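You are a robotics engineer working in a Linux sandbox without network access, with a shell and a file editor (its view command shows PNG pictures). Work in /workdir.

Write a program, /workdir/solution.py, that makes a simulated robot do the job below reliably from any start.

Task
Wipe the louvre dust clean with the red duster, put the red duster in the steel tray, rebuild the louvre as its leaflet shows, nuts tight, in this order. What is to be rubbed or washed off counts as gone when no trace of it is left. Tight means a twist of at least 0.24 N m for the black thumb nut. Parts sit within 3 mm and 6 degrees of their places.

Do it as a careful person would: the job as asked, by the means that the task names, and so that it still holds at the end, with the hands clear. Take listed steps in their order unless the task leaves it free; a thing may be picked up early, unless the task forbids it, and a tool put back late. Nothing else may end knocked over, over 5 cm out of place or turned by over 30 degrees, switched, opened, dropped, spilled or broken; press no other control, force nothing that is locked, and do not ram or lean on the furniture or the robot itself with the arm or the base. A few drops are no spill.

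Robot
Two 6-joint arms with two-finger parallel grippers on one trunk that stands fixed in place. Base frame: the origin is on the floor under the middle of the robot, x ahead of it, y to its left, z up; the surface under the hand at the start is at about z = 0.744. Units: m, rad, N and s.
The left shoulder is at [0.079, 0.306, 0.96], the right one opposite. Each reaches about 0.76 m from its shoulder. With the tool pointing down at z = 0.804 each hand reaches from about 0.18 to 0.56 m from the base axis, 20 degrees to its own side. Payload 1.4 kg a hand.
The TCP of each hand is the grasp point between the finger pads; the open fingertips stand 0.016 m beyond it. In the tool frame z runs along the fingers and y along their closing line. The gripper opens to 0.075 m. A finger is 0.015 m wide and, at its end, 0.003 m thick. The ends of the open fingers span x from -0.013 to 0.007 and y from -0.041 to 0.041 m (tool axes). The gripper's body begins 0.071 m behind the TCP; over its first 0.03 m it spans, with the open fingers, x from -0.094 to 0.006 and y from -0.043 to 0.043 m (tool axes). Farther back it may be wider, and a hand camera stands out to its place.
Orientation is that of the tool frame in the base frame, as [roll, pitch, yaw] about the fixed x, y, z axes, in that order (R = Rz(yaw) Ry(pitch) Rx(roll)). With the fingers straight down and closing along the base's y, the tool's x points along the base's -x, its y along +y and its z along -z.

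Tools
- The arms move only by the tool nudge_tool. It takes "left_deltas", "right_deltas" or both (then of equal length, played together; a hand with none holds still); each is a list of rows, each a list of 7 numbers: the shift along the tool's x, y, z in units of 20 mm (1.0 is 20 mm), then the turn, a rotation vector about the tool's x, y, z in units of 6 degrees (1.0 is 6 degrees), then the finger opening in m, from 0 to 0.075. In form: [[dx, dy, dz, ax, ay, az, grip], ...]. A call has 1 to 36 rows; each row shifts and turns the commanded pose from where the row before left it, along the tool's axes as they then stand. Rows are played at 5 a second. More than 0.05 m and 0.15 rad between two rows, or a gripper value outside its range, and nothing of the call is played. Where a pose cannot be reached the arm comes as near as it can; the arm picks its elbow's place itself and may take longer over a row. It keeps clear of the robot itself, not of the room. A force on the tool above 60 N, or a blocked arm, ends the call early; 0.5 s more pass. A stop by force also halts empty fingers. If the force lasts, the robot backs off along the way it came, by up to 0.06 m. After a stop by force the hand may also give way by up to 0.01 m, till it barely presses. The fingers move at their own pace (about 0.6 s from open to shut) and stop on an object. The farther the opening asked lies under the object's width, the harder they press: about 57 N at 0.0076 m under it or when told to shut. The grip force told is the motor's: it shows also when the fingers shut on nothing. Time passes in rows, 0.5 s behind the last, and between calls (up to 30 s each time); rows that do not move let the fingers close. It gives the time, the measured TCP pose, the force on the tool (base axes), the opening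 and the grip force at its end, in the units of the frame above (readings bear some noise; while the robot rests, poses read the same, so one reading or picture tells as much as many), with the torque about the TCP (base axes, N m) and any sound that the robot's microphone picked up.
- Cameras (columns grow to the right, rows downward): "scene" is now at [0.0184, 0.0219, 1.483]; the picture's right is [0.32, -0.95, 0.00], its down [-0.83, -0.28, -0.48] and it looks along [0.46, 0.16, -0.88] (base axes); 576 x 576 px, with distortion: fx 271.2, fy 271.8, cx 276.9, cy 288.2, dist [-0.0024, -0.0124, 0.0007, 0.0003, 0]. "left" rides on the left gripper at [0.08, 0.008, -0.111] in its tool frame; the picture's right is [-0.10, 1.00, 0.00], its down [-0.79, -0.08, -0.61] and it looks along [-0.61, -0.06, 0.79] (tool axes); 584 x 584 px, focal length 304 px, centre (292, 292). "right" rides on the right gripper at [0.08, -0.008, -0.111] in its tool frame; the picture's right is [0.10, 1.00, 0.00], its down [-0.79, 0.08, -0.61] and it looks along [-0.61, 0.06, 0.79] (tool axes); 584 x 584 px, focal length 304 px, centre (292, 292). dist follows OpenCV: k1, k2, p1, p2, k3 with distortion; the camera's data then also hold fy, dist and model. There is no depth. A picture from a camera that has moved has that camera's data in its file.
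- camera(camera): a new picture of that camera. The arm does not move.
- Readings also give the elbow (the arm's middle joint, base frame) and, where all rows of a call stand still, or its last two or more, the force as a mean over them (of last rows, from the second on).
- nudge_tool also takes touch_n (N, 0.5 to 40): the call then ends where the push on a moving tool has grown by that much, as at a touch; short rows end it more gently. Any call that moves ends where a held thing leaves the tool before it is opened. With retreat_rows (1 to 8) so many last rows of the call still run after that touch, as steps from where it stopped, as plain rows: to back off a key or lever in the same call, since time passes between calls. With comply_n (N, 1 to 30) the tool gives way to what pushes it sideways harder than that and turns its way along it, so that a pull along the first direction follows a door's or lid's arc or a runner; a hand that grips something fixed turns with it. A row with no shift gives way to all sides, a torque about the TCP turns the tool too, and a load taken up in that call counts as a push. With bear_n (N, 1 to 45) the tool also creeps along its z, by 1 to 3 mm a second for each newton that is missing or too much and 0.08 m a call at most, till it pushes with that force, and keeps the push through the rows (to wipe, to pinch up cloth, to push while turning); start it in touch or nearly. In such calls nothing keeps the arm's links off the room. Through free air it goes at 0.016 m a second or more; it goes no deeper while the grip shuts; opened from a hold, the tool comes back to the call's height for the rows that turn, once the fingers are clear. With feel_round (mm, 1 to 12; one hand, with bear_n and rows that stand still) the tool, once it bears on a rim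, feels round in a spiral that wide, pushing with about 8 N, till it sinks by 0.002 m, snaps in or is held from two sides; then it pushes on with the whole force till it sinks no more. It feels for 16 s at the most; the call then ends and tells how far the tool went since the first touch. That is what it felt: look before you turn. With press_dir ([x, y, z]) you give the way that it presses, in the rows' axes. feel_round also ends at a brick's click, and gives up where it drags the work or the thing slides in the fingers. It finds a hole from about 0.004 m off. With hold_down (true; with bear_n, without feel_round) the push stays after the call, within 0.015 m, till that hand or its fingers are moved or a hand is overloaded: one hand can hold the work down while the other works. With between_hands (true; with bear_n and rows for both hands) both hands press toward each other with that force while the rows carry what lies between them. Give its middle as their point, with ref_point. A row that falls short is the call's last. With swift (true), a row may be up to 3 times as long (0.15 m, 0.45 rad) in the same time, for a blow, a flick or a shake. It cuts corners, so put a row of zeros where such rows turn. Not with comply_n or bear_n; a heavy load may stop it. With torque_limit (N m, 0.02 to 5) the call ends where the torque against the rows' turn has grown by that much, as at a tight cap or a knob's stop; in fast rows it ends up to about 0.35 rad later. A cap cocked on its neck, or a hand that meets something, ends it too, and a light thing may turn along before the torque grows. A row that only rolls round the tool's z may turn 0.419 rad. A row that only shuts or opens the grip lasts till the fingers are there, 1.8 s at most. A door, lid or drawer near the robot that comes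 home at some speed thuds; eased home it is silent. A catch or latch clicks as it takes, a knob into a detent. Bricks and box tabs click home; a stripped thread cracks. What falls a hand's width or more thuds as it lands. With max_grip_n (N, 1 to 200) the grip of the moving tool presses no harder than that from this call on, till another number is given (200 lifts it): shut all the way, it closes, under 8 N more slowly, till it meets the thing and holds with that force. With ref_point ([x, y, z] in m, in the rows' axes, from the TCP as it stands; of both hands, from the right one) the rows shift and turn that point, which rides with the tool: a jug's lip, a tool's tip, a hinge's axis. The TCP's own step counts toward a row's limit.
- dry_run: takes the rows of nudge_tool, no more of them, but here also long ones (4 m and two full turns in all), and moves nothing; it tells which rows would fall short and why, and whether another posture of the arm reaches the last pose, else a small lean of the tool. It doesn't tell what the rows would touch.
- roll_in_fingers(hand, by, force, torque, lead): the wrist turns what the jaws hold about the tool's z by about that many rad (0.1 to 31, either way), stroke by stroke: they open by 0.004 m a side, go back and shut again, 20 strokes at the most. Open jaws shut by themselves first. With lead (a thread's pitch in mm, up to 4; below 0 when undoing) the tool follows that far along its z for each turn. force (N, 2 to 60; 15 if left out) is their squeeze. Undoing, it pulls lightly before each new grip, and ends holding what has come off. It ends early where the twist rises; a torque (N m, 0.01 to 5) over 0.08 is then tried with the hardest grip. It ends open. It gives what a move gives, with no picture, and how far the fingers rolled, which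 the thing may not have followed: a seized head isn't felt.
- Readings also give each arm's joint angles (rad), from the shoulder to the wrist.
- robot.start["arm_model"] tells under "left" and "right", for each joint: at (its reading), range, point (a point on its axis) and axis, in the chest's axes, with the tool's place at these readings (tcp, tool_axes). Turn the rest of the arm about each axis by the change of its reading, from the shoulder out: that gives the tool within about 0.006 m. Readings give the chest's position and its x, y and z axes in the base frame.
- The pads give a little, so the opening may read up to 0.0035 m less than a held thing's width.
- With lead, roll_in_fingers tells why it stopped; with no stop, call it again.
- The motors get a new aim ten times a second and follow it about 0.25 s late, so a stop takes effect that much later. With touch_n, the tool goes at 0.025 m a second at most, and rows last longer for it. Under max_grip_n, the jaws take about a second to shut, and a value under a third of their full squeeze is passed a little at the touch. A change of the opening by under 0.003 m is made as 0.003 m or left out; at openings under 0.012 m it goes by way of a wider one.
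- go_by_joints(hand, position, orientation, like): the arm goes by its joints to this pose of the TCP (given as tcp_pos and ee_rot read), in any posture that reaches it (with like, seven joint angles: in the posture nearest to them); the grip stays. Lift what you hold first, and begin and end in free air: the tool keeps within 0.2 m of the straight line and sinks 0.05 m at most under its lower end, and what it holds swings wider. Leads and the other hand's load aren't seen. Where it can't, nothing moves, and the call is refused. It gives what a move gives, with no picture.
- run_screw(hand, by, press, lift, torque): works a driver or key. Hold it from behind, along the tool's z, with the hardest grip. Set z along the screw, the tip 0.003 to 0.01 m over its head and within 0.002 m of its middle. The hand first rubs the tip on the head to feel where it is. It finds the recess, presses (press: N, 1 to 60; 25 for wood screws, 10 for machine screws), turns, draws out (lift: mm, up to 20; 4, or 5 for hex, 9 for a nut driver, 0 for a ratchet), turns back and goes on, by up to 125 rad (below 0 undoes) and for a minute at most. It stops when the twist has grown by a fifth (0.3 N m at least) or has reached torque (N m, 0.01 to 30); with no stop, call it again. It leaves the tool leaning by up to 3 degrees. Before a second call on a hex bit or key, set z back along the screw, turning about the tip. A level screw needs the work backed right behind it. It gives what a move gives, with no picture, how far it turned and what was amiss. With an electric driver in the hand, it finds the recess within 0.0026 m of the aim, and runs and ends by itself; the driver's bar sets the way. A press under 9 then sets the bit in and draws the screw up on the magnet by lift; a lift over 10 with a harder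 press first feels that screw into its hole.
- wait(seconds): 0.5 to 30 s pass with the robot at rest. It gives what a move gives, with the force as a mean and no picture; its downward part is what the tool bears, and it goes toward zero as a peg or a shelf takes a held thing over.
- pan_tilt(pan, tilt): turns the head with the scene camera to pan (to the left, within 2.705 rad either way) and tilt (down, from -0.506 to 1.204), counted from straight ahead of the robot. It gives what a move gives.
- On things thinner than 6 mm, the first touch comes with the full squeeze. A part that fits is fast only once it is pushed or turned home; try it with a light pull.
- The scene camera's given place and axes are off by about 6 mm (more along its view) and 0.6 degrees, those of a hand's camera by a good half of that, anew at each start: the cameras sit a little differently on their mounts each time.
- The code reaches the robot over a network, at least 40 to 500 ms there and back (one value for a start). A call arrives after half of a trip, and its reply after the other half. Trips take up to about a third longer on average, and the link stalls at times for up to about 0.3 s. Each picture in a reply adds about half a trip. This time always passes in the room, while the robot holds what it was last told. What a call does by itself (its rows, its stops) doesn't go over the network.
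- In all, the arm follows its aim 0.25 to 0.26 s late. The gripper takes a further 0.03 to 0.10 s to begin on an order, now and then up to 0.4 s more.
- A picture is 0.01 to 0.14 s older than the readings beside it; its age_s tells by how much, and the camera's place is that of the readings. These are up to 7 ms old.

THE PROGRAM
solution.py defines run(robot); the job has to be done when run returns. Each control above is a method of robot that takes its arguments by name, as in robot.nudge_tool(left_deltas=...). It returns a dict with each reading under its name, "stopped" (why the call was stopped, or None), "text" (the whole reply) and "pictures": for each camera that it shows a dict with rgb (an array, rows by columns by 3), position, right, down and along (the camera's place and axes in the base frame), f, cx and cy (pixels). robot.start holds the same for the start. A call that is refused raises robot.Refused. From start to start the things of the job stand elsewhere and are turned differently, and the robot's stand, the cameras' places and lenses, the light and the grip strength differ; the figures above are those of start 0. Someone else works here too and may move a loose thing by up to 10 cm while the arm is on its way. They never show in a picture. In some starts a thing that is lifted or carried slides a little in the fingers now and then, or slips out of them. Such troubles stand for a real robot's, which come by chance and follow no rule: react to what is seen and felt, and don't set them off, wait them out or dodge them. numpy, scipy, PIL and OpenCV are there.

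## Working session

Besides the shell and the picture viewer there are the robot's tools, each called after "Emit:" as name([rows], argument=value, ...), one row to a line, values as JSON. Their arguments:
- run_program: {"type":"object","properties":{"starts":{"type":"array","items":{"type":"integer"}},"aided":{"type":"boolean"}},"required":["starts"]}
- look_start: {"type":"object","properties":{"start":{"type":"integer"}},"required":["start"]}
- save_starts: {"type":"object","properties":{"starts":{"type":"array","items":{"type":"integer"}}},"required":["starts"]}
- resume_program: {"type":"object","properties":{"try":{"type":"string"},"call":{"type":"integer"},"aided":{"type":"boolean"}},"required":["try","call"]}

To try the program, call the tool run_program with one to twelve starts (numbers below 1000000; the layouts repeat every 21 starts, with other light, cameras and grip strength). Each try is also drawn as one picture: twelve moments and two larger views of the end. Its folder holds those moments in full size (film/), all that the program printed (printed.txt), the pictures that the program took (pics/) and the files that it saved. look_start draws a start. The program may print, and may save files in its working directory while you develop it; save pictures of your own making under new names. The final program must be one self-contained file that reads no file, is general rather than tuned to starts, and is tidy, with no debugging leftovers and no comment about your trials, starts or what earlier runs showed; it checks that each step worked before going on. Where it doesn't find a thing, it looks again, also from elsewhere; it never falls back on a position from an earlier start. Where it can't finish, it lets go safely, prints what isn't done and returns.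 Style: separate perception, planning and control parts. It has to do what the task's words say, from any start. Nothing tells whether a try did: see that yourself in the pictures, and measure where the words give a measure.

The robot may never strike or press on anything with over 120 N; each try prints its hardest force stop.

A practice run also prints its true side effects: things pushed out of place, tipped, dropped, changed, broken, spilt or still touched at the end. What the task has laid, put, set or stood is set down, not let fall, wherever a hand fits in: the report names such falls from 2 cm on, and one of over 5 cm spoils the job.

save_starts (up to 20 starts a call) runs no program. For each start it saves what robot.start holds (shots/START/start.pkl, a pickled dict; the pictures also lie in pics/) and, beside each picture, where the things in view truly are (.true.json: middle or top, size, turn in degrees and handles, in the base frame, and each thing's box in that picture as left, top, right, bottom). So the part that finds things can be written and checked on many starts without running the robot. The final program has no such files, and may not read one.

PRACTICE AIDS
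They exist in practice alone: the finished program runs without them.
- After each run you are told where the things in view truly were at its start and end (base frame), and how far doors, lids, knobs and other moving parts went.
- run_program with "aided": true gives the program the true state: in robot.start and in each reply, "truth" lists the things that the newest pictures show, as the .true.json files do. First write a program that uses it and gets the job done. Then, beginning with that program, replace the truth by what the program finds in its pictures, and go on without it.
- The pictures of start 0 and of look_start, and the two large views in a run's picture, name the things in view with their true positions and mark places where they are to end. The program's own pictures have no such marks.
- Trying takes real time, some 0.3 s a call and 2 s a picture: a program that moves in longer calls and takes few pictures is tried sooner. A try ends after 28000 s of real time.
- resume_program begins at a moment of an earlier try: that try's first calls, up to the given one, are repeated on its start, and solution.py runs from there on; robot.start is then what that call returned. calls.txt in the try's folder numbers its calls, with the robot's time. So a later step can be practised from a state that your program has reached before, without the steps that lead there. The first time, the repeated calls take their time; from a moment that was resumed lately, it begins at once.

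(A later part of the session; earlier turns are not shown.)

```bash
cd /workdir && cat src/65_grasps.py src/60_room.py
```

```text
# ======================================================================================================
# Planning: how to hold a part
# ======================================================================================================


class Grip:
    """How one kind of part may be held: how far from its middle, with how much room, how hard, at what roll and depth.

    The hand may roll aside to reach farther: a little for a part that goes straight to its seat, more for one that
    is only put down elsewhere. A tall part then squares up between the pads, a wide one stays as it lies.
    """

    PAD = np.array([-0.5, 0, 11]) * MM
    TILTS = np.arange(-20, 41, 5) * DEG

    def __init__(self, part, offsets, room, force, ways, rough_ways=(), turns=2):
        self.part, self.force, self.depth = part, force, ways[0][1] * MM
        self.ways, self.rough_ways = (sorted({(side * roll * DEG, depth * MM) for roll, depth in pairs for side in (-1, 1)})
                                      for pairs in (ways, [*ways, *rough_ways]))
        self.opening, self.squares_up = part.size[1] + room * MM, part.size[2] > part.size[1]
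        self.turns = pose(rotation=rot_about(2, np.arange(turns) * 2 * np.pi / turns))
        self.tips = np.vstack(Hand.fingers(Hand.FINGER_BLOCKS[0], part.size[1]))
        self.offsets, self.tilts = grid(np.array(offsets) * MM, self.TILTS)
        self.costs = 2 * (self.tilts - 8 * DEG) ** 2 + 4 * np.maximum(-self.tilts, 0) + np.abs(self.offsets - self.offsets[0]) / 0.04

    def between_pads(self, place, opening):
        """The part's pose in tool axes once the pads have shut on it. The opening tells how far it has squared up."""
        width, height = self.part.size[1:]
        along, roll = place[:3, 0] * [1, 0, 1] / np.hypot(place[0, 0], place[2, 0]), place[1, 2]
        if self.squares_up:
            roll = np.sign(roll) * np.clip((opening - width) / (0.8 * height), 0, abs(roll))
        up = np.sign(place[1, 1]) * np.cross(along, (0, 1, 0)) * np.sqrt(1 - roll ** 2) + (0, roll, 0)
        return pose([place[0, 3], roll * height / 2, place[2, 3]], np.c_[along, np.cross(up, along), up])

    def holds(self, roll=0.0, depth=None):
        """The tool's poses in the part's axes."""
        axes = tool_axes(0.0, self.tilts, roll)
        position = np.outer(self.offsets, [-1, 0, 0]) - axes @ self.PAD
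        position[:, 2] = -(depth or self.depth) - (axes @ self.tips.T)[:, 2].min(1)
        return pose(position, axes)


GRIPS = {grip.part: grip for grip in (
    Grip(VANE, offsets=(28, 15, 0, -15, -30), room=18, force=200, ways=[(0, 21)]),
    Grip(BAR, offsets=(70, 98, 42, 122), room=15, force=200, ways=[(0, 13), (9, 13), (18, 14)], rough_ways=[(27, 14), (36, 14)]),
    Grip(STRIP, offsets=(72, 44, 14, 126, 140), room=14, force=200, ways=[(0, 9), (5, 11)], rough_ways=[(0, 5), (11, 13), (17, 16)]),
    Grip(NUT, offsets=(0,), room=12, force=35, ways=[(0, 11)], turns=24))}
HOVER = 0.06


def hand_costs(room, calibration, tools, opening, without, hover=HOVER):
    """How awkward it is to come down to each tool pose; infinite where it cannot be done."""
    flat, without = tools.reshape(-1, 4, 4), [*without, *room.idle_arm]
    joints = calibration.rough_joints(np.stack([flat, raised(flat, hover)]))
    slack = calibration.kinematics.slack(joints).min(0)
    reached = (slack > 0.03) & (norm(place_of(flat)[:, :2] - place_of(calibration.root)[:2]) > 0.16)
    costs = np.where(reached, 1.5 * soft(-slack, -0.25, 0) ** 2 + 0.2 * joints[0, :, 5] ** 2, np.inf)
    if reached.any():
        gaps = np.min([room.clearance(raised(flat[reached], height), opening, without, table=False)
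                       for height in (0, 0.015, hover)], 0)
        costs[reached] += np.where(gaps > 0.0005, 3 * soft(-gaps, -0.007, 0) ** 2, np.inf)
    return costs.reshape(tools.shape[:-2])


class Grasp:
    """The best way for one arm to take a thing so that it can be set down at one of the goals."""

    def __init__(self, room, arm, thing, goals, rough=False):
        self.arm, self.thing, self.grip, self.cost = arm, thing, GRIPS[thing.part], np.inf
        grip = self.grip
        goals = (np.array(goals)[:, None] @ grip.turns).reshape(-1, 4, 4)
        for roll, depth in grip.rough_ways if rough else grip.ways:
            holds, overhang = grip.holds(roll, depth), max(depth - thing.part.size[2], 0)
            ends = raised(goals[:, None] @ (grip.holds() if grip.squares_up else holds), max(0.003, overhang + 0.0015))
            starts = (thing.place @ grip.turns)[:, None] @ holds
            here = hand_costs(room, arm.calibration, starts, grip.opening, [thing])
            here[apply(starts, grip.tips)[..., 2].min(-1) < TABLE - 0.002] = np.inf
            there = hand_costs(room, arm.calibration, ends, thing.part.size[1] + 0.008, [thing])
            costs = here.min(0) + there.min(0) + grip.costs + 8 * abs(roll) + 3 * (depth < grip.depth)
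            best = costs.argmin()
            if costs[best] < self.cost:
                self.cost, self.hold, self.overhang = costs[best], holds[best], overhang
                self.turn, self.goal = grip.turns[here[:, best].argmin()], goals[there[:, best].argmin()]

    @property
    def tool(self):
        return self.thing.place @ self.turn @ self.hold


def best_grasp(room, arms, things, goals, rough=False):
    """The cheapest grasp of any of the things, with a preference for the arm that is at work."""
    return min((Grasp(room, arm, thing, goals, rough) for arm in arms for thing in things),
               key=lambda grasp: grasp.cost + 0.8 * grasp.arm.parked)


def free_spots(room, calibrations, room_needed, without=(), most=4):
    """A few bare places on the table, well apart from each other and as handy as can be for all these arms."""
    points = np.stack(grid(np.arange(-0.08, 0.31, 0.02), span(0.54, 0.02), [TABLE]), -1)
    blocks = room.leaflet + room.low_blocks(without) + [Box.between(-0.1, 0.1, -0.15, 0.15, TABLE, 0)]
    points = points[room.distance(points[:, None], blocks, 1.0) > room_needed]
    costs = np.max([np.abs(norm((points - place_of(calibration.root))[:, :2]) - 0.38) for calibration in calibrations], 0)
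    spots = []
    for point in points[np.argsort(costs + 0.3 * norm(points))]:
        if len(spots) < most and all(norm(point - spot) > 0.06 for spot in spots):
            spots.append(point)
    return spots


def stopovers(room, arms, part, goals):
    """Places where a part can be put down on its way, and from which a hand gets it to one of the goals."""
    if part is NUT:
        spots = np.array([(-0.129, v, TABLE) for v in (-0.06, 0, 0.06)])
        spots = [*spots[room.distance(spots[:, None], room.low_blocks()) > 0.025]]
        places = [pose(spot + NUT.size[2] * UP) for spot in spots + free_spots(room, [arm.calibration for arm in arms], 0.035, most=6)]
    else:
        shifts = {STRIP: (0, -0.042, 0.042), BAR: (0,)}.get(part, ())
        places = [flat_pose(u, v, part.size[2], np.pi / 2) for u in (-0.04, 0.04) for v in shifts]
    return [place for place in places if np.isfinite(best_grasp(room, arms, [Thing(part, place, astray=True)], goals).cost)]


def heading_to(calibration, point):
    outward = point - place_of(calibration.root)
    return np.arctan2(outward[1], outward[0])


def within_reach(calibration, tool):
    """The pose, drawn toward the shoulder as far as it takes to reach it."""
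    inward = -rot_about(2, heading_to(calibration, place_of(tool)))[:, 0]
    tools = shifted(tool, np.outer(np.arange(0, 0.2, 0.005), inward))
    return tools[np.argmax(calibration.kinematics.slack(calibration.rough_joints(tools)) > 0.03)]


def lookout(room, calibration, tool, shifts, steeply=False):
    """The first pose, of those shifted (ahead, aside, up) from a tool pose, that the open hand can take."""
    aside = np.cross(UP, np.cross(tool[:3, 1], UP))
    rights = (np.arcsin(-tool[2, 0]) - 8 * DEG) * np.array([1, 0.5, 0] if steeply else [0])
    tools = np.vstack([shifted(tool @ pose(rotation=rot_about(1, right)), np.array(shifts) * MM @ [np.cross(aside, UP), aside, UP])
                       for right in rights])
    fine = calibration.kinematics.slack(calibration.rough_joints(tools)) > 0.03
    fine &= room.clearance(tools, Hand.OPEN) > 0.012
    return tools[fine.argmax()] if fine.any() else within_reach(calibration, raised(tool, HOVER))


class Turning:
    """The longest stroke in which an arm can turn a nut that sits on its stud."""

    OPENING = 0.04

    def __init__(self, room, arm, nut):
        self.arm, self.place, self.cost = arm, pose(place_of(nut.place)), np.inf
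        yaws = heading_to(arm.calibration, place_of(nut.place)) + span(110, 5) * DEG
        holds = raised(GRIPS[NUT].holds(), 0.0015)
        tools = (self.place @ flat_pose(0, 0, 0, yaws))[:, None] @ holds
        free = hand_costs(room, arm.calibration, tools, self.OPENING, [nut] + room.all_of(STRIP, fitted=True)) < 3
        for hold, tilt, column in zip(holds, Grip.TILTS, free.T):
            stroke = yaws[largest_patch(column)]
            stroke = stroke[np.abs(stroke - np.median(stroke)) < 85 * DEG] if len(stroke) else stroke
            cost = 3 / np.ptp(stroke) + 3 * tilt ** 2 + (tilt < 0) if len(stroke) > 6 else np.inf
            if cost < self.cost:
                self.cost, self.hold, self.first, self.last = cost, hold, stroke[-1], stroke[0]

    def tools(self, yaws):
        return self.place @ flat_pose(0, 0, 0, yaws) @ self.hold


def on_fingertips(points, axes):
    return pose(points - axes @ [0, 0, Hand.TIP], axes)


class Pinch:
    """The best way for an arm to pinch up the duster, as near its middle as it can."""

    OPENING = 0.05

    def __init__(self, room, arm, cloth):
        middle, heading = place_of(cloth.place), heading_to(arm.calibration, place_of(cloth.place))
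        inner = cloth.points[cloth.hem_distances >= min(0.018, 0.7 * cloth.hem_distances.max())]
        aims = middle - np.outer(np.arange(0, 0.061, 0.015), rot_about(2, heading)[:, 0])
        spots = inner[norm(inner[:, None, :2] - aims[:, :2]).argmin(0)] * [1, 1, 0] + (TABLE + 0.002) * UP
        index, yaws, tilts = grid(range(len(spots)), heading + span(45, 15) * DEG, np.arange(0, 45, 4) * DEG)
        tools = on_fingertips(spots[index], tool_axes(yaws, tilts))
        under = [tray for tray in room.all_of(TRAY) if norm(place_of(tray.place) - middle) < 0.08]
        costs = hand_costs(room, arm.calibration, tools, self.OPENING, room.all_of(DUSTER) + under)
        costs += 2 * tilts ** 2 + (norm((spots[index] - middle)[:, :2]) / 0.03) ** 2
        self.arm, self.cloth, self.tool, self.cost = arm, cloth, tools[costs.argmin()], costs.min()


def leaning(room, arm, points, without=()):
    """The tool axes with which the shut fingertips get best to all these points, and their cost."""
    points = np.array(points)
    farthest = points[norm(points - place_of(arm.calibration.root)).argmax()]
    yaws, tilts, spins = grid(heading_to(arm.calibration, farthest) + span(20, 20) * DEG, np.arange(0, 66, 5) * DEG, span(90, 45) * DEG)
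    axes = tool_axes(yaws, tilts) @ rot_about(2, spins)
    without = [*without, *room.all_of(DUSTER), *room.all_of(TRAY)]
    costs = hand_costs(room, arm.calibration, on_fingertips(points[:, None], axes), 0.01, without)
    costs = costs.max(0) + 2 * tilts ** 2 + 0.3 * spins ** 2
    return axes[costs.argmin()], costs.min()


def is_free_way(room, thing, way):
    """Whether a nut or the duster can be slid this way over the table."""
    path = np.r_[place_of(thing.place)[:2], TABLE + 0.006] + np.outer(np.linspace(0, 1, 12), way)
    gaps, needed = room.distance(path[:, None], room.blocks([thing])), 0.015 if thing.part is NUT else 0.05
    return gaps.min() >= min(gaps[0] - 0.001, needed) and gaps[-1] > needed + 0.003


class Drag:
    """How an arm can hook its shut fingers behind a nut, or into the duster, and draw it to where it is handy."""

    def __init__(self, room, arm, thing, is_handy, beyonds=(0.026, 0.02, 0.015)):
        self.arm, self.thing, self.cost = arm, thing, np.inf
        middle = np.r_[place_of(thing.place)[:2], TABLE + (0.007 if thing.part is NUT else 0.001)]
        turns, leans, spins, beyonds = grid(span(90, 15) * DEG, np.arange(0, 66, 4) * DEG, span(90, 45) * DEG, beyonds)
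        yaws = heading_to(arm.calibration, middle) + turns
        inward, axes = -rot_about(2, yaws)[:, :, 0], tool_axes(yaws, leans) @ rot_about(2, spins)
        tools = on_fingertips(middle - inward * beyonds[:, None], axes) @ pose([0.003, 0, 0])
        costs = hand_costs(room, arm.calibration, tools, 0, [thing], hover=0.02)
        costs += leans ** 2 + 0.5 * turns ** 2 + 2 * np.cos(spins) ** 2 - 200 * beyonds
        options = []
        for turn, length in itertools.product(np.unique(turns), (0.035, 0.06, 0.09, 0.13, 0.17)):
            way = length * inward[turns == turn][0]
            best = np.flatnonzero((turns == turn) & np.isfinite(costs))
            if len(best) and is_free_way(room, thing, way):
                ends = costs[best] + hand_costs(room, arm.calibration, shifted(tools[best], way), 0, [thing], hover=0.02)
                options.append((ends.min() + 10 * length, tools[best[ends.argmin()]], way))
        for cost, tool, way in sorted(options, key=lambda option: option[0]):
            if np.isfinite(cost) and is_handy(thing.moved(0.8 * way)):
                self.cost, self.tool, self.way = cost, tool, way * min(1, 0.07 / norm(way))
                break


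def best_drag(room, arms, things, is_handy):
    return min((Drag(room, arm, thing, is_handy) for arm in arms for thing in things), key=lambda drag: drag.cost)


def is_out_of_reach(room, arms, nut):
    nearest = min(norm((place_of(nut.place) - place_of(arm.calibration.root))[:2]) for arm in arms)
    return nearest > 0.66 and all(np.isinf(Drag(room, arm, nut, lambda _: True, beyonds=[0.026]).cost) for arm in arms)


def rake_strokes(room, nut, is_handy):
    """Poses for a trim strip that slants down to the table behind a nut, each with the way that draws the nut to hand."""
    strokes, blocks = [], room.blocks([nut] + room.all_of(STRIP))
    for turn in rot_about(2, span(90, 15) * DEG):
        ways = [way for way in np.outer(np.arange(0.06, 0.23, 0.04), -turn[:, 0]) if is_free_way(room, nut, way)]
        way = next((way for way in ways if is_handy(nut.moved(0.8 * way))), None)
        for pitch in () if way is None else np.array([19, 24, 30]) * DEG:
            end = np.r_[place_of(nut.place)[:2], TABLE] + (0.024 + NUT.size[2] / np.tan(pitch)) * turn[:, 0]
            place = pose(end, turn @ rot_about(1, pitch)) @ pose(STRIP.size * [-0.5, 0, 1])
            if room.distance(apply(shifted(place, np.outer([0, 0.5, 1], way)), STRIP.skin()), blocks).min() > 0.004:
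                strokes.append((place, way - 0.012 * turn[:, 0]))
    return strokes


# ======================================================================================================
# Planning: what stands in the room, and how to keep clear of it
# ======================================================================================================


class Room:
    """All that a hand must not run into, as blocks."""

    BODY_MARGIN = 0.006
    WRIST_RADIUS = 0.045

    def __init__(self, base):
        self.platform = Box(base @ pose([0.036, 0, 0.882]), (0.24, 0.83, 0.05))
        self.table = np.array([-0.15, 0.3, -0.4, 0.4])
        self.leaflet, self.idle_arm, self.things, self.lost, self.bare_stands, self.held = [], [], [], [], [], None

    def all_of(self, part, fitted=False):
        return [thing for thing in self.things if thing.part is part and thing.fitted == fitted]

    def lose(self, thing):
        self.things = [other for other in self.things if other is not thing]
        self.lost.append(thing)

    def tall_blocks(self, without=()):
        """The leaflet, the robot itself, and the walls, which may begin right behind the table and to its left."""
        walls = [Box.between(-2, 2, self.table[3] + 0.01, 2, -1, 2), Box.between(self.table[1] + 0.01, 2, -2, 2, -1, 2)]
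        return walls + self.leaflet + [self.platform] + [block for block in self.idle_arm if block not in without]

    def blocks(self, without=()):
        return self.tall_blocks(without) + self.low_blocks(without)

    def low_blocks(self, without=()):
        loose = [thing.box() for thing in self.things if thing not in without and thing is not self.held]
        return FRAME_BLOCKS + STUD_BLOCKS + FRAME_FEET + loose + [box for _, box in self.bare_stands] + [box for thing in self.things for box in thing.stand]

    def all_but(self, part):
        """Blocks for all on the table that is known not to be a loose part of this kind."""
        others = [thing for thing in self.things if (thing.part is not part or thing.fitted or thing.astray) and thing.part is not DUSTER]
        stands = [box for thing in others if thing.part is not part for box in thing.stand]
        stands += [box for owner, box in self.bare_stands if owner is not part]
        return FRAME_BLOCKS + STUD_BLOCKS + FRAME_FEET + self.leaflet + stands + [thing.box(0.002) for thing in others]

    def area_round(self, point, reach):
        return np.clip(np.repeat(point[:2], 2) + reach * np.array([-1, 1, -1, 1]), np.repeat(self.table[::2], 2), np.repeat(self.table[1::2], 2))

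    @staticmethod
    def distance(points, blocks, limit=0.07):
        """For each row of points, how near it comes to a block; nothing counts beyond the limit."""
        nearest = np.full(len(points), limit)
        middles = points.mean(1)
        sizes = norm(points - middles[:, None]).max(1)
        for block in blocks:
            near = block.distance(middles) < sizes + nearest
            if near.any():
                nearest[near] = np.minimum(nearest[near], block.distance(points[near]).min(1))
        return nearest

    def clearance(self, tools, opening, without=(), load=None, table=True):
        """How far the hand, and the points of a load in tool axes, stay from everything at each pose."""
        fingers, body = Hand.skin(opening)
        fingers, body = apply(tools, fingers if load is None else np.vstack([fingers, load])), apply(tools, body)
        blocks = self.blocks(without)
        wrist = apply(tools, [Kinematics.TOOL_TO_WRIST, (-0.044, 0, -0.24)])
        gaps = [self.distance(fingers, blocks), self.distance(body, blocks) - self.BODY_MARGIN,
                self.distance(wrist, self.tall_blocks(without), 0.12) - self.WRIST_RADIUS, body[..., 2].min(1) - TABLE - self.BODY_MARGIN]
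        return np.min(gaps + [fingers[..., 2].min(1) - TABLE] * table, 0)


def eased(count):
    return (1 - np.cos(np.pi * np.arange(1, count + 1) / count)) / 2


def route(room, calibration, start, goal, opening, load=None):
    """Joint angles from start to goal, arched as little as keeps the hand clear; and how clear it stays."""
    shares = np.linspace(0, 1, 41)
    straight = start + np.outer(shares, goal - start)
    arch = np.sin(np.pi * shares)[:, None] ** 0.8
    best = None
    for lift, draw in ((0, 0), (0.08, 0), (0.16, 0), (0.16, 0.12), (0.3, 0.1), (0.3, 0.3), (0.45, 0.15), (0.5, 0.45), (0.7, 0.5)):
        path = straight + arch * [0, -lift, draw, lift - draw, 0, 0]
        path = np.clip(path, Kinematics.LOW + 0.02, Kinematics.HIGH - 0.02)
        tools = calibration.tool(path)
        gaps = room.clearance(tools, opening, load=load)
        travel = np.r_[0, np.cumsum(norm(np.diff(place_of(tools), axis=0)))]
        wanted = np.minimum(0.025, np.minimum(gaps[0] + 0.15 * travel, gaps[-1] + 0.15 * (travel[-1] - travel)))
        lack = (wanted - gaps).max()
        if best is None or lack < best[0] - 0.001:
            best = lack, path, gaps.min()
        if lack < 0.002:
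            break
    return best[1:]


def parking_place(room, calibration):
    """The hand drawn in beside its shoulder, swung as far outward as the room allows."""
    kinematics = calibration.kinematics
    swings = kinematics.side * np.arange(90, -21, -10) * DEG
    tools = pose(kinematics.root + np.c_[0.24 * np.cos(swings), 0.24 * np.sin(swings), np.full(len(swings), 0.03)],
                 tool_axes(swings, 5 * DEG))
    joints = kinematics.inverse(tools)
    gaps = np.minimum.accumulate(room.clearance(calibration.tool(joints), Hand.OPEN)[::-1])[::-1]
    return joints[np.argmax(gaps >= min(0.04, gaps.max()))]


def viewpoint(room, calibration, now, points, yaw=None, nearest=0.13, gap=0.03, load=None):
    """Joint angles from which the camera sees the points steeply and large; and a cost, infinite if there are none."""
    points = np.atleast_2d(points)
    middle = points.mean(0)
    outward = middle - place_of(calibration.root)
    heading = np.arctan2(outward[1], outward[0])
    yaws, tilts, distances, leads = grid(heading + span(105, 15) * DEG, np.arange(0, 46, 9) * DEG,
                                         nearest * 1.2 ** np.arange(7), np.array([8, 16, 24]) * DEG)
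    axes = tool_axes(yaws, tilts)
    rays = (axes @ np.c_[-np.sin(leads), 0 * leads, np.cos(leads)][..., None])[..., 0]
    tools = pose(middle - rays * distances[:, None] - axes @ place_of(calibration.mount), axes)
    joints = calibration.rough_joints(tools)
    seen = apply(inv(tools @ calibration.mount), points)
    seen = seen[..., :2] / np.maximum(seen[..., 2:], 1e-3)
    hidden = np.any([block.hides(points, place_of(tools @ calibration.mount)[:, None]) for block in FRAME_CORE], 0)
    missed = (hidden | (np.abs(seen[..., 0]) > 0.88) | (seen[..., 1] < -0.88) | (seen[..., 1] > -0.17)).mean(1)
    costs = 1.5 * (tilts + leads) ** 2 + 1.5 * np.log(distances / nearest) + 8 * missed + 0.15 * norm(joints - now)
    costs += 0.2 * np.abs(yaws - heading) if yaw is None else np.abs(wrap(yaws - yaw))
    costs[(calibration.kinematics.slack(joints) < 0.08) | (norm(place_of(tools)[:, :2] - place_of(calibration.root)[:2]) < 0.17)] = np.inf
    for batch in np.array_split(np.argsort(costs)[:np.isfinite(costs).sum()], 12):
        clear = batch[room.clearance(tools[batch], Hand.OPEN, load=load) > gap] if len(batch) else batch
        if len(clear):
            return joints[clear[0]], costs[clear[0]]
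    return None, np.inf
```

```bash
cd /workdir/dev && cat ed.py && cat t32.py && cat t33.py && cat ../sm && cat job.py && cat x2.py
```

```text
def sub(f,*pairs):
    import glob
    f=glob.glob('/workdir/src/%s*'%f)[0] if f[0].isdigit() else '/workdir/'+f
    s=open(f).read()
    for a,b in pairs:
        assert a in s,(f,a);s=s.replace(a,b)
    open(f,'w').write(s)
def cut(f,a,b,new):
    import glob
    f=glob.glob('/workdir/src/%s*'%f)[0] if f[0].isdigit() else '/workdir/'+f
    s=open(f).read();i=s.index(a);j=s.index(b,i+1) if b else len(s);open(f,'w').write(s[:i]+new+s[j:])
"""t32 tag parts [runs]: rerun searches on all stock pictures; hits / misses / extras against the room's lists -> /tmp/tag.pkl"""
from dv import *
import re,multiprocessing as mp
cv2.setNumThreads(1)
WANT=eval('['+sys.argv[2]+']')
def one(run):
    d=data(run);step='';jobs={};out=[]
    for l in open(f'/workdir/runs/{run}/log.txt'):
        m=re.match(r'\[(\d+)\] (.*)',l)
        if not m: continue
        if 'CHECKPOINT' in l: step=l
        if m[2].startswith('stock'):
            jobs[int(m[1])]=[TRAY,STRIP,VANE,BAR,NUT] if 'finding' in step else [TRAY] if 'tray' in step else [NUT] if 'nut' in step or 'opening' in step else [P for P in(VANE,BAR,STRIP) if P.name in step]
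    pics=d['pics']
    for i,r in enumerate(pics):
        parts=[P for P in jobs.get(r['n'],[]) if P in WANT]
        if not parts: continue
        p=getpic(run,r);nxt=pics[min(i+1,len(pics)-1)]
        for P in parts:
            room=room_at(d,r if r['things'] else nxt)
            if not r['things']: room.things=[t for t in room.things if list(Job.STOCK).index(t.part)<list(Job.STOCK).index(P)]
            view=p.without(room.all_but(P))
            area=room.table if len(jobs[r['n']])>1 or r['cam']=='scene' else room.area_round(place_of(r['tool']),0.13+P.size[0]/2)
            found=[place_of(t.place) for t in things_in(view,P,area)]
            ever=[place_of(T) for q in pics for n,T,f in q['things'] if n==P.name and not f]
            out.append((run,r['n'],r['cam'],P.name,found,[sum(norm(x-e)<0.012 for e in ever) for x in found]))
    return out
runs=[f.split('/')[-1] for f in sorted(glob.glob('/workdir/keep/'+(sys.argv[3] if len(sys.argv)>3 else '02[2-9]*'))) if '026_' not in f]
with mp.Pool(2) as pool: R=sum(pool.map(one,runs,1),[])
pickle.dump(R,open(f'/tmp/{sys.argv[1]}.pkl','wb'))
"""t33 old new: differences"""
import pickle,sys,numpy as np,collections
A,B=[{r[:4]:r[4:] for r in pickle.load(open(f'/tmp/{t}.pkl','rb'))} for t in sys.argv[1:3]]
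C=collections.Counter();L=collections.defaultdict(list)
for k in B:
    if k not in A: continue
    kind=(k[3][-4:],'scene' if k[2]=='scene' else 'hand')
    for s,X,Y in(('-',A[k],B[k]),('+',B[k],A[k])):
        for x,n in zip(*X):
            if not any(np.linalg.norm(x-y)<0.015 for y in Y[0]): L[kind+(s,'known' if n>3 else 'odd')].append(f"{k[0][1:3]}_{k[0][9:]}:{k[1]}({x[0]*1000:.0f},{x[1]*1000:.0f})")
            elif s=='+': C[kind]+=1
print(dict(C))
for k in sorted(L): print(k,len(L[k]),*L[k][:0 if k[2:]==('+','known') else int(sys.argv[3]) if len(sys.argv)>3 else 10])
#!/usr/bin/env python
"""sm run-prefix: one line per start with calls per step and anything odd"""
import sys,glob,re
for d in sorted(glob.glob('/workdir/runs/%s*'%sys.argv[1])):
    out=[];last=None
    for l in open(d+'/log.txt'):
        m=re.match(r'\[(\d+)\] (.*)',l)
        if not m: out.append('\n'+l.rstrip()[:150]);continue
        n,t=m.groups();t=re.sub(r' +',' ',t).replace('[ ','[').replace('. ',' ').replace('.]',']')
        if 'CHECKPOINT' in t:
            w=t.split(' t ')[0].split()[2:];out.append(f"{w[-1] if not w[-1].isdigit() else w[-2][0]+w[-1]}@{n}")
        elif re.search('TROUBLE|UNSEEN|HUNT|LOST|SKIPPED|REFUSED|ROUTE|END|Traceback|^drag',t) or 'MOVED' in t and max(abs(float(x)) for x in t.split('by [')[1].split(']')[0].split())>5:
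            t=re.sub(r"the (\w+) arm stopped.*held thing left.*","LEFT TOOL",t.replace("TROUBLE ","!")).replace("the ","").replace("does not go into its seat","nogo").replace("is not seen down in its seat","unseen").replace("no hand can get at","nohand").replace("thumb ","").replace("trim ","").replace("fitting ","").replace("and tightening ","")[:28]
            if t!=last: out.append(f'<{n} {t.strip()}>')
            last=t
    print(d.split('/')[-1],' '.join(out),'\n')
def before(cls,name,fn):
    f=getattr(cls,name)
    def g(self,*a,**k): fn(self,*a,**k);return f(self,*a,**k)
    setattr(cls,name,g)
_LF=[None]
wrap_method(Fit,'__init__',lambda f,r,*a,**k:_LF.__setitem__(0,f))
FT=lambda:f'fit {_LF[0].matched}/{_LF[0].seen}/{_LF[0].total} {(_LF[0].motion*SC).round(1)}'
Trouble.__init__=lambda s,*a:LOG('TROUBLE',*a)
before(Job,'do',lambda j,*a:checkpoint(j,j.robot,j.steps[0][0] if j.steps and a[0]!='finish' else 'finish'))
wrap_method(Workplace,'take_stock',lambda c,r,p,parts,*a:LOG('stock',' '.join(f'{t.part.name.split()[-1]}({t.place[0,3]*1000:.0f},{t.place[1,3]*1000:.0f})' for t in r),[len(c.room.all_of(P)) for P in Job.STOCK]))
before(Fitter,'pick',lambda s,g:LOG('grasp',g.arm.name,round(g.cost,2),TL(g.tool),'->',TL(g.goal@g.hold)))
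wrap_method(Arm,'set_fingers',lambda a,r,*x:LOG('fingers',a.opening,a.squeeze))
_KD=[]
wrap_method(Arm,'press',lambda a,r,T,**k:(LOG(' press',(a.miss(T)*SC).round(1)[3:],a.force[2]),_KD.append((a.name,a.q,a.aimed_joints,a.force,a.moment))))
before(Arm,'comb',lambda a,T,p,r:LOG('comb',r*1000))
wrap_method(Arm,'poise',lambda a,r,T,*x:LOG(' poise',(a.miss(T)*SC).round(1)[2:]))
wrap_method(Fitter,'carry',lambda s,r,h:LOG('held',r or 'UNSEEN',FT(),TRUE(s.workplace,s.grasp.thing.part.name,place_of(_LF[0].place)),'mine',P6(s.grasp.arm.tool@s.in_hand@pose([0,0,-s.grasp.thing.part.size[2]/2]))))
wrap_method(Fitter,'swing_onto_far_stud',lambda s,r,*a:LOG('swung',r,FT()))
wrap_method(Fitter,'work_in',lambda s,r,T,p,e:LOG('in',r,s.grasp.thing.part.name[-3:],((apply(s.grasp.arm.tool,[p])-apply(T,[p]))[0]@s.grasp.goal[:3,:3]*1000).round(1)))
wrap_method(Fitter,'is_caught',lambda s,r,*a:LOG('caught',r))
_H={}
def _slid(a,r,rep):
    j=_H.get('job');f=j and getattr(j,'fitter',None)
    if not(f and f.grasp and f.grasp.arm is a and f.in_hand is not None): return
    P=f.grasp.thing.part;c=apply(a.tool@f.in_hand,[[0,0,-P.size[2]/2]])[0]
    if _H.get('g') is not f.grasp: _H.update(g=f.grasp,p=None,lost=False)
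    if not f.holding and a.opening<P.size[1] and not _H['lost']: LOG('  LOST',P.name,a.opening,(c*1000).round());_H['lost']=True
    ts=sorted([(apply(j.workplace.base,[t['centre']])[0],t) for t in rep.get('truth',[]) if P.name in t['name'] and 'centre' in t],key=lambda x:norm(x[0]-c))[:1]
    if ts and norm(ts[0][0]-c)<0.06 and f.holding:
        p=apply(inv(a.tool),[ts[0][0]-_OFF(j.workplace)])[0];p=apply(inv(f.grasp.hold@pose()) if 0 else f.grasp.hold,[p])[0]
        if _H['p'] is None: _H['p']=p
        elif norm(p-_H['p'])>0.0035: LOG('  SLID',P.name.split()[-1],((p-_H['p'])*1000).round(),'tilt',ts[0][1].get('tilt'),'h',round(c[2]*1000));_H['p']=p
def _OFF(c):
    TRUE(c,'',0*UP) if not hasattr(c,'Fi') else 0
    return -apply(c.Fi@inv(c.base),[[0,0,0]])[0] if hasattr(c,'Fi') else 0
wrap_method(Arm,'take',_slid)
wrap_method(Fitter,'sits_right',lambda s,r,a,T,P,g,*x:LOG('sits',r,TRUE(s.workplace,P.name,place_of(g))))
wrap_method(Arm,'settle',lambda a,r,T,*x:'VERB' in globals() and LOG('  settle q',((a.q-a.calibration.joints(T))*1000).round(),'aim',((a.aimed_joints-a.calibration.joints(T))*1000).round(),'lag',(a.lag*1000).round()))
before(Arm,'drag',lambda a,T,w:LOG('drag',a.name,TL(T),w*1000))
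def _far(j):
    j.workplace.find({NUT:1});n=max(j.room.all_of(NUT),key=lambda n:min(norm(place_of(n.place)-place_of(a.calibration.root)) for a in j.workplace.arms));j.fitter.take([n],[pose([*STUDS[0],0.019])]);j.fitter.put_aside()
Job.far=_far
_TW=[]
wrap_method(NutDriver,'stroke',lambda s,r,*a:_TW.append('S' if s.arm.stopped else round(float(s.arm.moment[2])*100)))
wrap_method(NutDriver,'tighten',lambda s,r:_TW.append('T%d'%round(s.arm.moment[2]*100)))
def _rd(s,r): LOG('driven',r,s.arm.name,round((s.turning.first-s.turning.last)/DEG),TL(s.turning.tools(0.))[-20:],*_TW);_TW.clear()
wrap_method(NutDriver,'run_down',_rd)
before(Wiper,'take',lambda s,p:LOG('pinch',p.arm.name,round(p.cost,2),TL(p.tool),P6(p.cloth.place)))
wrap_method(Wiper,'wipe',lambda s,r,d:LOG('wiped',TL(s.arm.tool)))
wrap_method(Wiper,'dust_left',lambda s,r:LOG('dust left',r))
wrap_method(Cloth,'lies_in',lambda s,r,t,*x:LOG('in tray',r,(lambda l:((np.abs(l)<TRAY.size[:2]/2+0.008).all(1).mean().round(2),l.mean(0)*1000))(apply(inv(t.place),s.points)[:,:2])))
wrap_method(Workplace,'hunt',lambda s,r,a,P,T,*x:LOG('HUNT',P.name,P6(T),r is not None and (P6(r),r[2,:3].round(2)),TRUE(s,P.name,place_of(T if r is None else r))))
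def _wrapf(name,after):
    f=globals()[name]
    def g(*a,**k):
        r=f(*a,**k);after(r,*a,**k);return r
    globals()[name]=g
_wrapf('dust_in',lambda r,p:LOG('dust',r[0].mean().round(2),r[1].sum()))
_wrapf('seated_place',lambda r,p,P,g,*a:LOG('  seen',r is not None and (untwist(inv(g)@r)*SC)[[1,5]].round(1)))
_wrapf('route',lambda r,*a:r[1]<0.003 and LOG('ROUTE GAP',round(r[1]*1000,1)))
def run(robot):
    robot=Spy(robot)
    try:
        job=restore(robot) or Job(robot)
        if 'STEPS' in globals(): job.steps=STEPS(job.steps)
        _H['job']=job
        job.run()
        while 'GOON' in globals() and len(job.steps)>1 and job.workplace: LOG('SKIPPED',job.steps.pop(0)[0]);job.run()
        LOG('END t',robot.t,'real',round(_time.time()-_T0),'left',len(job.steps))
    except Exception: LOG(_tb.format_exc());print(_tb.format_exc()[-200:])
    dump(robot,kd=_KD)
import random
_DROPS=[]
def _drop(j,part,goal,right=False):
    f,c=j.fitter,j.workplace
    if f.holding: f.put_aside()
    if right: f.take(sorted(j.room.all_of(VANE),key=lambda t:t.place[1,3])[:1],[goal])
    else: j.fetch(part,goal)
    arm=f.grasp.arm;tool=raised(f.grasp.goal@inv(f.in_hand),0.058)
    rows=c.way_to(arm,arm.calibration.joints(tool),apply(f.in_hand,part.skin()-f.SAG*UP));m=min(_R.choice([0,1,2,3,4,5,6,7,8]),len(rows)-2)
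    arm.play(rows[:m+2],[0]*m+[part.size[1]+0.008]*2,may_stop=True)
    lost=arm.tool@f.in_hand;j.room.things.remove(j.room.held);f.grasp=j.room.held=None
    arm.play([arm.aimed_joints]*3);n0=_N[0];truths=[]
    base=flat_pose(lost[0,3],lost[1,3],-0.02,yaw_of(lost))
    for side in (0,1,-1):
        pts=apply(base,np.stack(grid(np.linspace(-1,1,5)*(part.size[0]/2+0.02),side*0.07+span(0.05,0.05),[0]),-1))
        try: c.look(arm,pts,nearest=0.22);truths+=j.robot.last.get('truth',[])
        except Trouble: pass
    for a in c.arms: c.park(a)
    c.scene_picture();truths+=j.robot.last.get('truth',[])
    _DROPS.append(dict(part=part.name,lost=lost,n0=n0,n1=_N[0],truth=truths,m=m));_pk.dump(_DROPS,open('drops.pkl','wb'))
Job.drop=_drop
def STEPS(s):
    global _R
    _R=random.Random(_os.urandom(4));k=_R.choice([0,1,2,3,4,5,6])
    return s[:1]+s[3:4+k]+[('drop vane','drop',VANE,s[4+k][3]),('drop bar','drop',BAR,s[13][3]),('drop strip','drop',STRIP,s[15][3]),('drop vane2','drop',VANE,s[12][3],True)]
```

```bash
cd /workdir && cat src/70_arm.py
```

```text
# ======================================================================================================
# Control: moving one arm
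# ======================================================================================================


class Trouble(Exception):
    """A step did not go as it should."""


class Arm:
    """Plays joint paths as rows of nudge_tool and keeps track of the commanded pose.

    The joints stick a few millimetres short of their aim. Rocking them ever less about the aim
    brings them to rest on it.
    """

    ROW_SHIFT, ROW_TURN, ROWS = 0.045, 0.14, 36
    LAG = np.array([5, 13, 8, 7, 8, 8]) * 0.001
    STIFFNESS = np.array([250, 250, 250, 60, 30, 30])
    ROCKING = np.array([0.6, 0, 0, 0, 1, 1])
    SETTLING = np.r_[np.linspace(0.022, 0.004, 8) * (-1) ** np.arange(8), 0]

    def __init__(self, robot, name, side):
        self.robot, self.name, self.kinematics = robot, name, Kinematics(side)
        self.calibration, self.whites, self.parked = None, [], False
        self.lag, self.trim = self.LAG, np.zeros(6)
        self.take(robot.start)
        self.aim, self.grip = self.reading, Hand.OPEN
        self.told_mount = inv(self.reading) @ Picture(robot.start["pictures"][name]).told

    def take(self, reply):
        def value(key):
            return reply[f"{self.name}_{key}"]

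        self.reading = pose(value("tcp_pos"), Rotation.from_euler("xyz", value("ee_rot")).as_matrix())
        self.q = self.kinematics.inverse(self.reading)
        self.opening, self.squeeze = value("gripper_width"), value("gripper_force")
        self.force, self.moment = np.array(value("wrist_force")), np.array(value("moment"))
        self.angles, self.stopped = value("joint angles"), reply["stopped"]

    @property
    def tool(self):
        return self.calibration.tool(self.q)

    @property
    def aimed_joints(self):
        return self.kinematics.inverse(self.aim)

    def links(self):
        joints = apply(self.calibration.base(self.calibration.values), self.kinematics.chain(self.q)[0])
        return [(joints[i], joints[i + 1]) for i in (1, 2, 3)]

    def blocks(self):
        """The links and the hand, with some room round them."""
        hand = Box(self.tool @ pose([0.005, 0, 0.03]), (0.24, 0.15, 0.26))
        return [Box.round_line(a, b, 0.05) for a, b in self.links()] + [hand]

    def silhouette(self):
        """Convex sets of points that cover the arm in a picture."""
        ball = np.array([way for way in itertools.product((-1, 0, 1), repeat=3) if any(way)])
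        ball = 0.058 * ball / norm(ball)[:, None]
        hand = Hand.blocks_in_view(self.opening) + [Hand.MOTOR.corners(), np.vstack([Hand.CAMERA.corners(), Hand.MOTOR.corners()[:4]])]
        return [np.vstack([a + ball, b + ball]) for a, b in self.links()] + [apply(self.tool, points) for points in hand]

    def rows_to(self, joints, grips, longest):
        aims, rows, last = self.kinematics.forward(joints), [], self.aim
        for aim, grip in zip(aims, grips):
            step = untwist(inv(last) @ aim)
            pieces = int(max(norm(step[3:]) / self.ROW_SHIFT, norm(step[:3]) / self.ROW_TURN) / longest) + 1
            for piece in blend(last, aim, np.arange(1, pieces + 1) / pieces):
                step = untwist(inv(last) @ piece)
                rows.append(([*step[3:] / 0.02, *step[:3] / (6 * DEG), grip], piece))
                last = piece
        return rows

    def anchor(self):
        """Rows count from the commanded pose, which no reading tells and which the robot may shift. This sets it anew."""
        orientation = Rotation.from_matrix(self.aim[:3, :3]).as_euler("xyz")
        try:
            self.take(self.robot.go_by_joints(hand=self.name, position=place_of(self.aim).tolist(),
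                                              orientation=orientation.tolist(), like=list(self.angles)))
        except self.robot.Refused:
            if norm(place_of(self.reading) - place_of(self.aim)) > 0.012:
                self.aim = self.reading

    def play(self, joints, grip=None, may_stop=False, **options):
        """Runs through joint angles, one row each. Tells whether all rows ran."""
        grips = np.broadcast_to(self.grip if grip is None else grip, len(joints)).clip(0, Hand.OPEN)
        rows = self.rows_to(np.asarray(joints), grips, 3 if options.get("swift") else 1)
        self.parked = False
        for first in range(0, len(rows), self.ROWS):
            deltas, aims = zip(*rows[first:first + self.ROWS])
            try:
                self.take(self.robot.nudge_tool(**{f"{self.name}_deltas": np.round(deltas, 6).tolist()}, **options))
            except self.robot.Refused as refusal:
                raise Trouble(f"a move was refused: {refusal}") from None
            self.aim, self.grip = self.reading if self.stopped else aims[-1], deltas[-1][6]
            if self.stopped and may_stop:
                return False
            if self.stopped:
                raise Trouble(f"the {self.name} arm stopped: {self.stopped}")
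        return True

    def paced(self, path, speed=1.0):
        """A dense joint path thinned out to rows that start and end gently."""
        steps = untwist(inv(self.kinematics.forward(path[:-1])) @ self.kinematics.forward(path[1:]))
        effort = np.r_[0, np.cumsum(np.maximum(norm(steps[:, 3:]) / self.ROW_SHIFT, norm(steps[:, :3]) / self.ROW_TURN) + 1e-9)]
        count = int(1.25 * effort[-1] / speed) + 2
        shares = 0.6 * np.arange(1, count + 1) / count + 0.4 * eased(count)
        return np.stack([np.interp(shares * effort[-1], effort, column) for column in path.T], 1)

    def led(self, tools):
        """Rows through true poses, each joint's aim leading by as much as that joint lags."""
        joints = self.calibration.joints(tools)
        leads = [np.zeros(6)]
        for step in np.diff(np.vstack([self.q, joints]), axis=0):
            leads.append(np.clip(leads[-1] + step / 0.008, -1, 1))
        return joints + self.trim + self.lag * leads[1:] * np.abs(leads[1:])

    def line(self, tool, step=0.005):
        way = untwist(inv(self.tool) @ tool)
        count = int(max(norm(way[3:]) / step, norm(way[:3]) / (6 * step))) + 1
        return self.led(blend(self.tool, tool, np.arange(1, count + 1) / count))

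    def glide(self, tool, grip=None, step=0.005):
        """Moves straight to a true pose through free air, and learns from where the joints come to rest."""
        way = self.calibration.joints(tool) - self.q
        self.play(self.line(tool, step), grip)
        short = (self.calibration.joints(tool) - self.q) * np.sign(way)
        self.lag = np.clip(self.lag + 0.25 * np.clip(short, -0.006, 0.006) * (np.abs(way) > 0.025), 0.5 * self.LAG, 1.8 * self.LAG)

    def press(self, tool, step=0.005):
        """Moves straight toward a pose that something may keep it from reaching."""
        self.play(self.line(tool, step))

    def miss(self, tool):
        """From a true pose to the tool's own: turn and shift, in the room's axes."""
        return np.r_[rotvec(self.tool[:3, :3] @ tool[:3, :3].T), place_of(self.tool) - place_of(tool)]

    def settle(self, tool, tolerance=0.0007, tries=4):
        """Rocks the joints that move the tool sideways, ever less, until they rest where this pose wants them."""
        joints = self.calibration.joints(tool)
        for _ in range(tries):
            aside = untwist(inv(tool) @ self.calibration.tool(np.where(self.ROCKING, self.q, joints)))
            if norm(aside[3:]) + 0.06 * norm(aside[:3]) < tolerance:
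                break
            middle = np.where(self.ROCKING, joints, self.aimed_joints)
            self.play(middle + np.outer(self.SETTLING, self.ROCKING))

    def poise(self, tool, point, tolerance, tries=4):
        """Comes down to a pose until a point that rides with the tool is plumb above where it should be.

        What the load makes the joints sag is trimmed out of the aims that follow.
        """
        for attempt in range(tries):
            self.glide(raised(tool, 0.018), step=0.008)
            self.settle(raised(tool, 0.018), tolerance, 2)
            self.glide(tool)
            self.trim += 0.7 * np.clip(self.calibration.joints(tool) - self.q, -0.012, 0.012) * (self.ROCKING == 0)
            if norm((apply(self.tool, [point]) - apply(tool, [point]))[0] * [1, 1, 0.2]) < tolerance * (1 + attempt / 4):
                break

    def comb(self, tool, point, reach, force=3.5):
        """Bears down on a point of the tool and rubs it to and fro while creeping outward, so that no hole is missed."""
        count = 3 * int(2 * reach / 0.00075)
        track = np.c_[np.linspace(-reach, reach, count), (reach + 0.006) * np.cos(np.arange(count) * np.pi / 3)]
        tools = shifted(tool, track @ rot_about(2, heading_to(self.calibration, apply(tool, [point])[0]))[:, :2].T)
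        self.play(self.led(raised(np.array([self.tool, tool, tools[0], tools[0]]), [0.005, 0.008, 0.008, 0.002])))
        joints = self.calibration.joints(tools)
        creep = np.sign(joints[-6:].sum(0) - joints[:6].sum(0)) * (self.ROCKING == 0)
        self.play(joints + self.trim + self.lag * creep + force * self.kinematics.bearing_torques(self.q, point) / self.STIFFNESS)

    def drag(self, tool, way):
        """Sets the shut fingertips down, draws them along and lifts them off."""
        self.glide(raised(tool, 0.02), 0.0, step=0.008)
        self.settle(raised(tool, 0.02), 0.002)
        self.press(tool)
        self.press(shifted(tool, way), step=0.008)
        self.glide(within_reach(self.calibration, shifted(tool, 0.9 * way + HOVER * UP)), step=0.008)

    def set_fingers(self, opening, force=200):
        self.play([self.aimed_joints], opening, max_grip_n=force)
```

```bash
cd /workdir/dev && python - <<'E'
from ed import *
sub('50',('Search(NUT, "black", 0.25, level=-23, count=4,','Search(NUT, "black", 0.25, level=-23, count=6,'))
sub('85',('''            self.room.things = [thing for thing in self.room.things if thing not in things]
            raise Trouble(f"no hand''','''            for thing in things:
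                self.workplace.refute(thing)
            raise Trouble(f"no hand'''))
cut('90','    def gather_nuts(self):','    def fetch(','''    def gather_nuts(self):
        """A nut that the fingers cannot get behind is raked nearer while there is still a loose strip to do it with."""
        arms = self.workplace.arms
        if self.fitter.holding:
            self.fitter.put_aside()
        while self.rakings_left:
            self.workplace.find({NUT: len(STUDS), STRIP: 1})
            far = [nut for nut in self.room.all_of(NUT) if is_out_of_reach(self.room, arms, nut)]
            if not far or not self.room.all_of(STRIP):
                return
            self.rakings_left -= 1
            nut = self.workplace.seen_again(min(far, key=lambda nut: norm(place_of(nut.place))))
            self.fitter.rake(nut, lambda nut: best_grasp(self.room, arms, [nut], [nut.place]).cost < 2, self.STRIP_GOALS[0])

''')
sub('90',('robot, None, None, 0, 4','robot, None, None, 0, 6'))
cut('85','    def seen_again(self, thing, picture):','    def plan(','''    def look_closely(self, plan):
        """The thing that a plan is for, as the hand's camera sees it from just above."""
        self.workplace.use(plan.arm)
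        self.workplace.travel(plan.arm, lookout(self.room, plan.arm.calibration, plan.tool, self.BEFORE_GRASP), grip=Hand.OPEN)
        return self.workplace.seen_again(plan.thing, plan.arm)

''')
sub('80',('''    def refute(self, thing):''','''    def all_round(self, thing, picture):
        """All things of this kind that a picture shows round the place of this one."""
        if not thing.astray:
            return self.take_stock(picture, [thing.part], self.room.area_round(place_of(thing.place), 0.11 + thing.part.size[0] / 2))
        fit = Fit(picture, thing.part, thing.place, spread((0.3, 0.5, 1), (3, 3, 1)), tones=SEATS[thing.part].tones + ["off table"])
        if fit.share < 0.45:
            return []
        thing.place = fit.place
        self.room.things.append(thing)
        return [thing]

    def seen_again(self, thing, arm=None):
        """The thing as it is now: from where an arm stands above it, or else from farther off."""
        self.room.things.remove(thing)
        found = arm and self.all_round(thing, self.picture(arm))
        if not found:
            arm = arm or self.nearest_arm(place_of(thing.place))
            self.use(arm)
            found = self.all_round(thing, self.look(arm, thing.box().corners(), nearest=0.2))
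        if not found:
            self.refute(thing)
            raise Trouble(f"the {thing.part.name} is not where it was seen")
        return min(found, key=lambda other: norm(place_of(inv(thing.place) @ other.place) / thing.part.size))

    def refute(self, thing):'''))
sub('85',('''        if not strokes:
            raise Trouble("a nut cannot''','''        if not strokes:
            self.workplace.refute(nut)
            raise Trouble("a nut cannot'''))
E
grep -n "seen_again\|look_closely" *.py | head; cp /tmp/new.pkl /tmp/old.pkl; time python - new2 NUT < t32.py 2>&1 | tail -3; python t33.py old new2 30
```

```text
lib.py:2050:    def seen_again(self, thing, picture):
lib.py:2061:    def look_closely(self, plan):
lib.py:2067:        found = self.seen_again(thing, self.workplace.picture(arm))
lib.py:2068:        found = found or self.seen_again(thing, self.workplace.look(arm, thing.box().corners(), nearest=0.2))
lib.py:2096:                planned_for, plan.thing = plan.thing.place, self.look_closely(plan)
{(' nut', 'scene'): 206, (' nut', 'hand'): 417}
(' nut', 'hand', '+', 'known') 3
(' nut', 'hand', '+', 'odd') 7 22_25:38(-94,335) 22_25:38(-72,389) 23_42:19(234,19) 23_44:19(-46,286) 23_44:19(-42,345) 23_51:17(176,204) 27_49:19(79,169)
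(' nut', 'scene', '+', 'known') 3
(' nut', 'scene', '+', 'odd') 7 22_15:759(22,-621) 22_17:5(483,-617) 22_24:665(-159,-389) 27_46:5(413,-620) 27_47:5(-70,-471) 27_59:5(490,-621) 27_97:5(380,243)
real	0m39.239s
user	1m12.452s
sys	0m1.096s
```

```bash
cd /workdir/dev && python - <<'E'
from ed import *
cut('60','    def area_round(','    @staticmethod\n    def distance','''    def area_round(self, point, reach):
        """The bounds of a square round a point, kept off the table's far and side edges."""
        top = self.table + [0, -0.02, 0.02, -0.02]
        return np.clip(np.repeat(point[:2], 2) + reach * np.array([-1, 1, -1, 1]), np.repeat(top[::2], 2), np.repeat(top[1::2], 2))

''')
sub('80',('area = room.table if area is None else area','area = room.area_round(np.zeros(3), 1) if area is None else area'))
sub('dev/t32.py',('area=room.table if','area=room.area_round(np.zeros(3),1) if'))
E
time python - new NUT,TRAY < t32.py 2>&1 | tail -3; python t33.py old new 30; cd ..; python dev/build.py log.py job.py GOON=1; wc solution.py
```

```text
{('tray', 'scene'): 69, (' nut', 'scene'): 189, (' nut', 'hand'): 417, ('tray', 'hand'): 4}
(' nut', 'hand', '+', 'known') 3
(' nut', 'hand', '+', 'odd') 8 22_25:38(-94,335) 22_25:38(-72,389) 23_42:19(234,19) 23_44:19(-46,286) 23_44:19(-42,345) 23_51:17(8,318) 23_51:17(176,204) 27_49:19(79,169)
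(' nut', 'scene', '+', 'known') 3
(' nut', 'scene', '+', 'odd') 5 22_24:665(-159,-389) 22_26:5(88,391) 27_47:5(-70,-471) 27_48:5(88,-338) 27_97:5(380,243)
(' nut', 'scene', '-', 'known') 8 22_14:635(333,-616) 27_97:5(499,-618) 27_97:640(498,-615) 27_97:641(497,-614) 27_97:642(497,-614) 27_97:643(498,-614) 27_97:644(498,-614) 27_97:645(496,-614)
(' nut', 'scene', '-', 'odd') 9 22_15:776(22,-620) 27_59:686(487,-617) 27_59:687(488,-618) 27_59:688(487,-618) 27_59:689(487,-617) 27_59:690(487,-618) 27_59:691(487,-618) 27_76:727(442,-616) 27_76:777(400,-616)
  2787  16561 149922 solution.py
real	1m1.543s
user	1m53.767s
sys	0m0.818s
```

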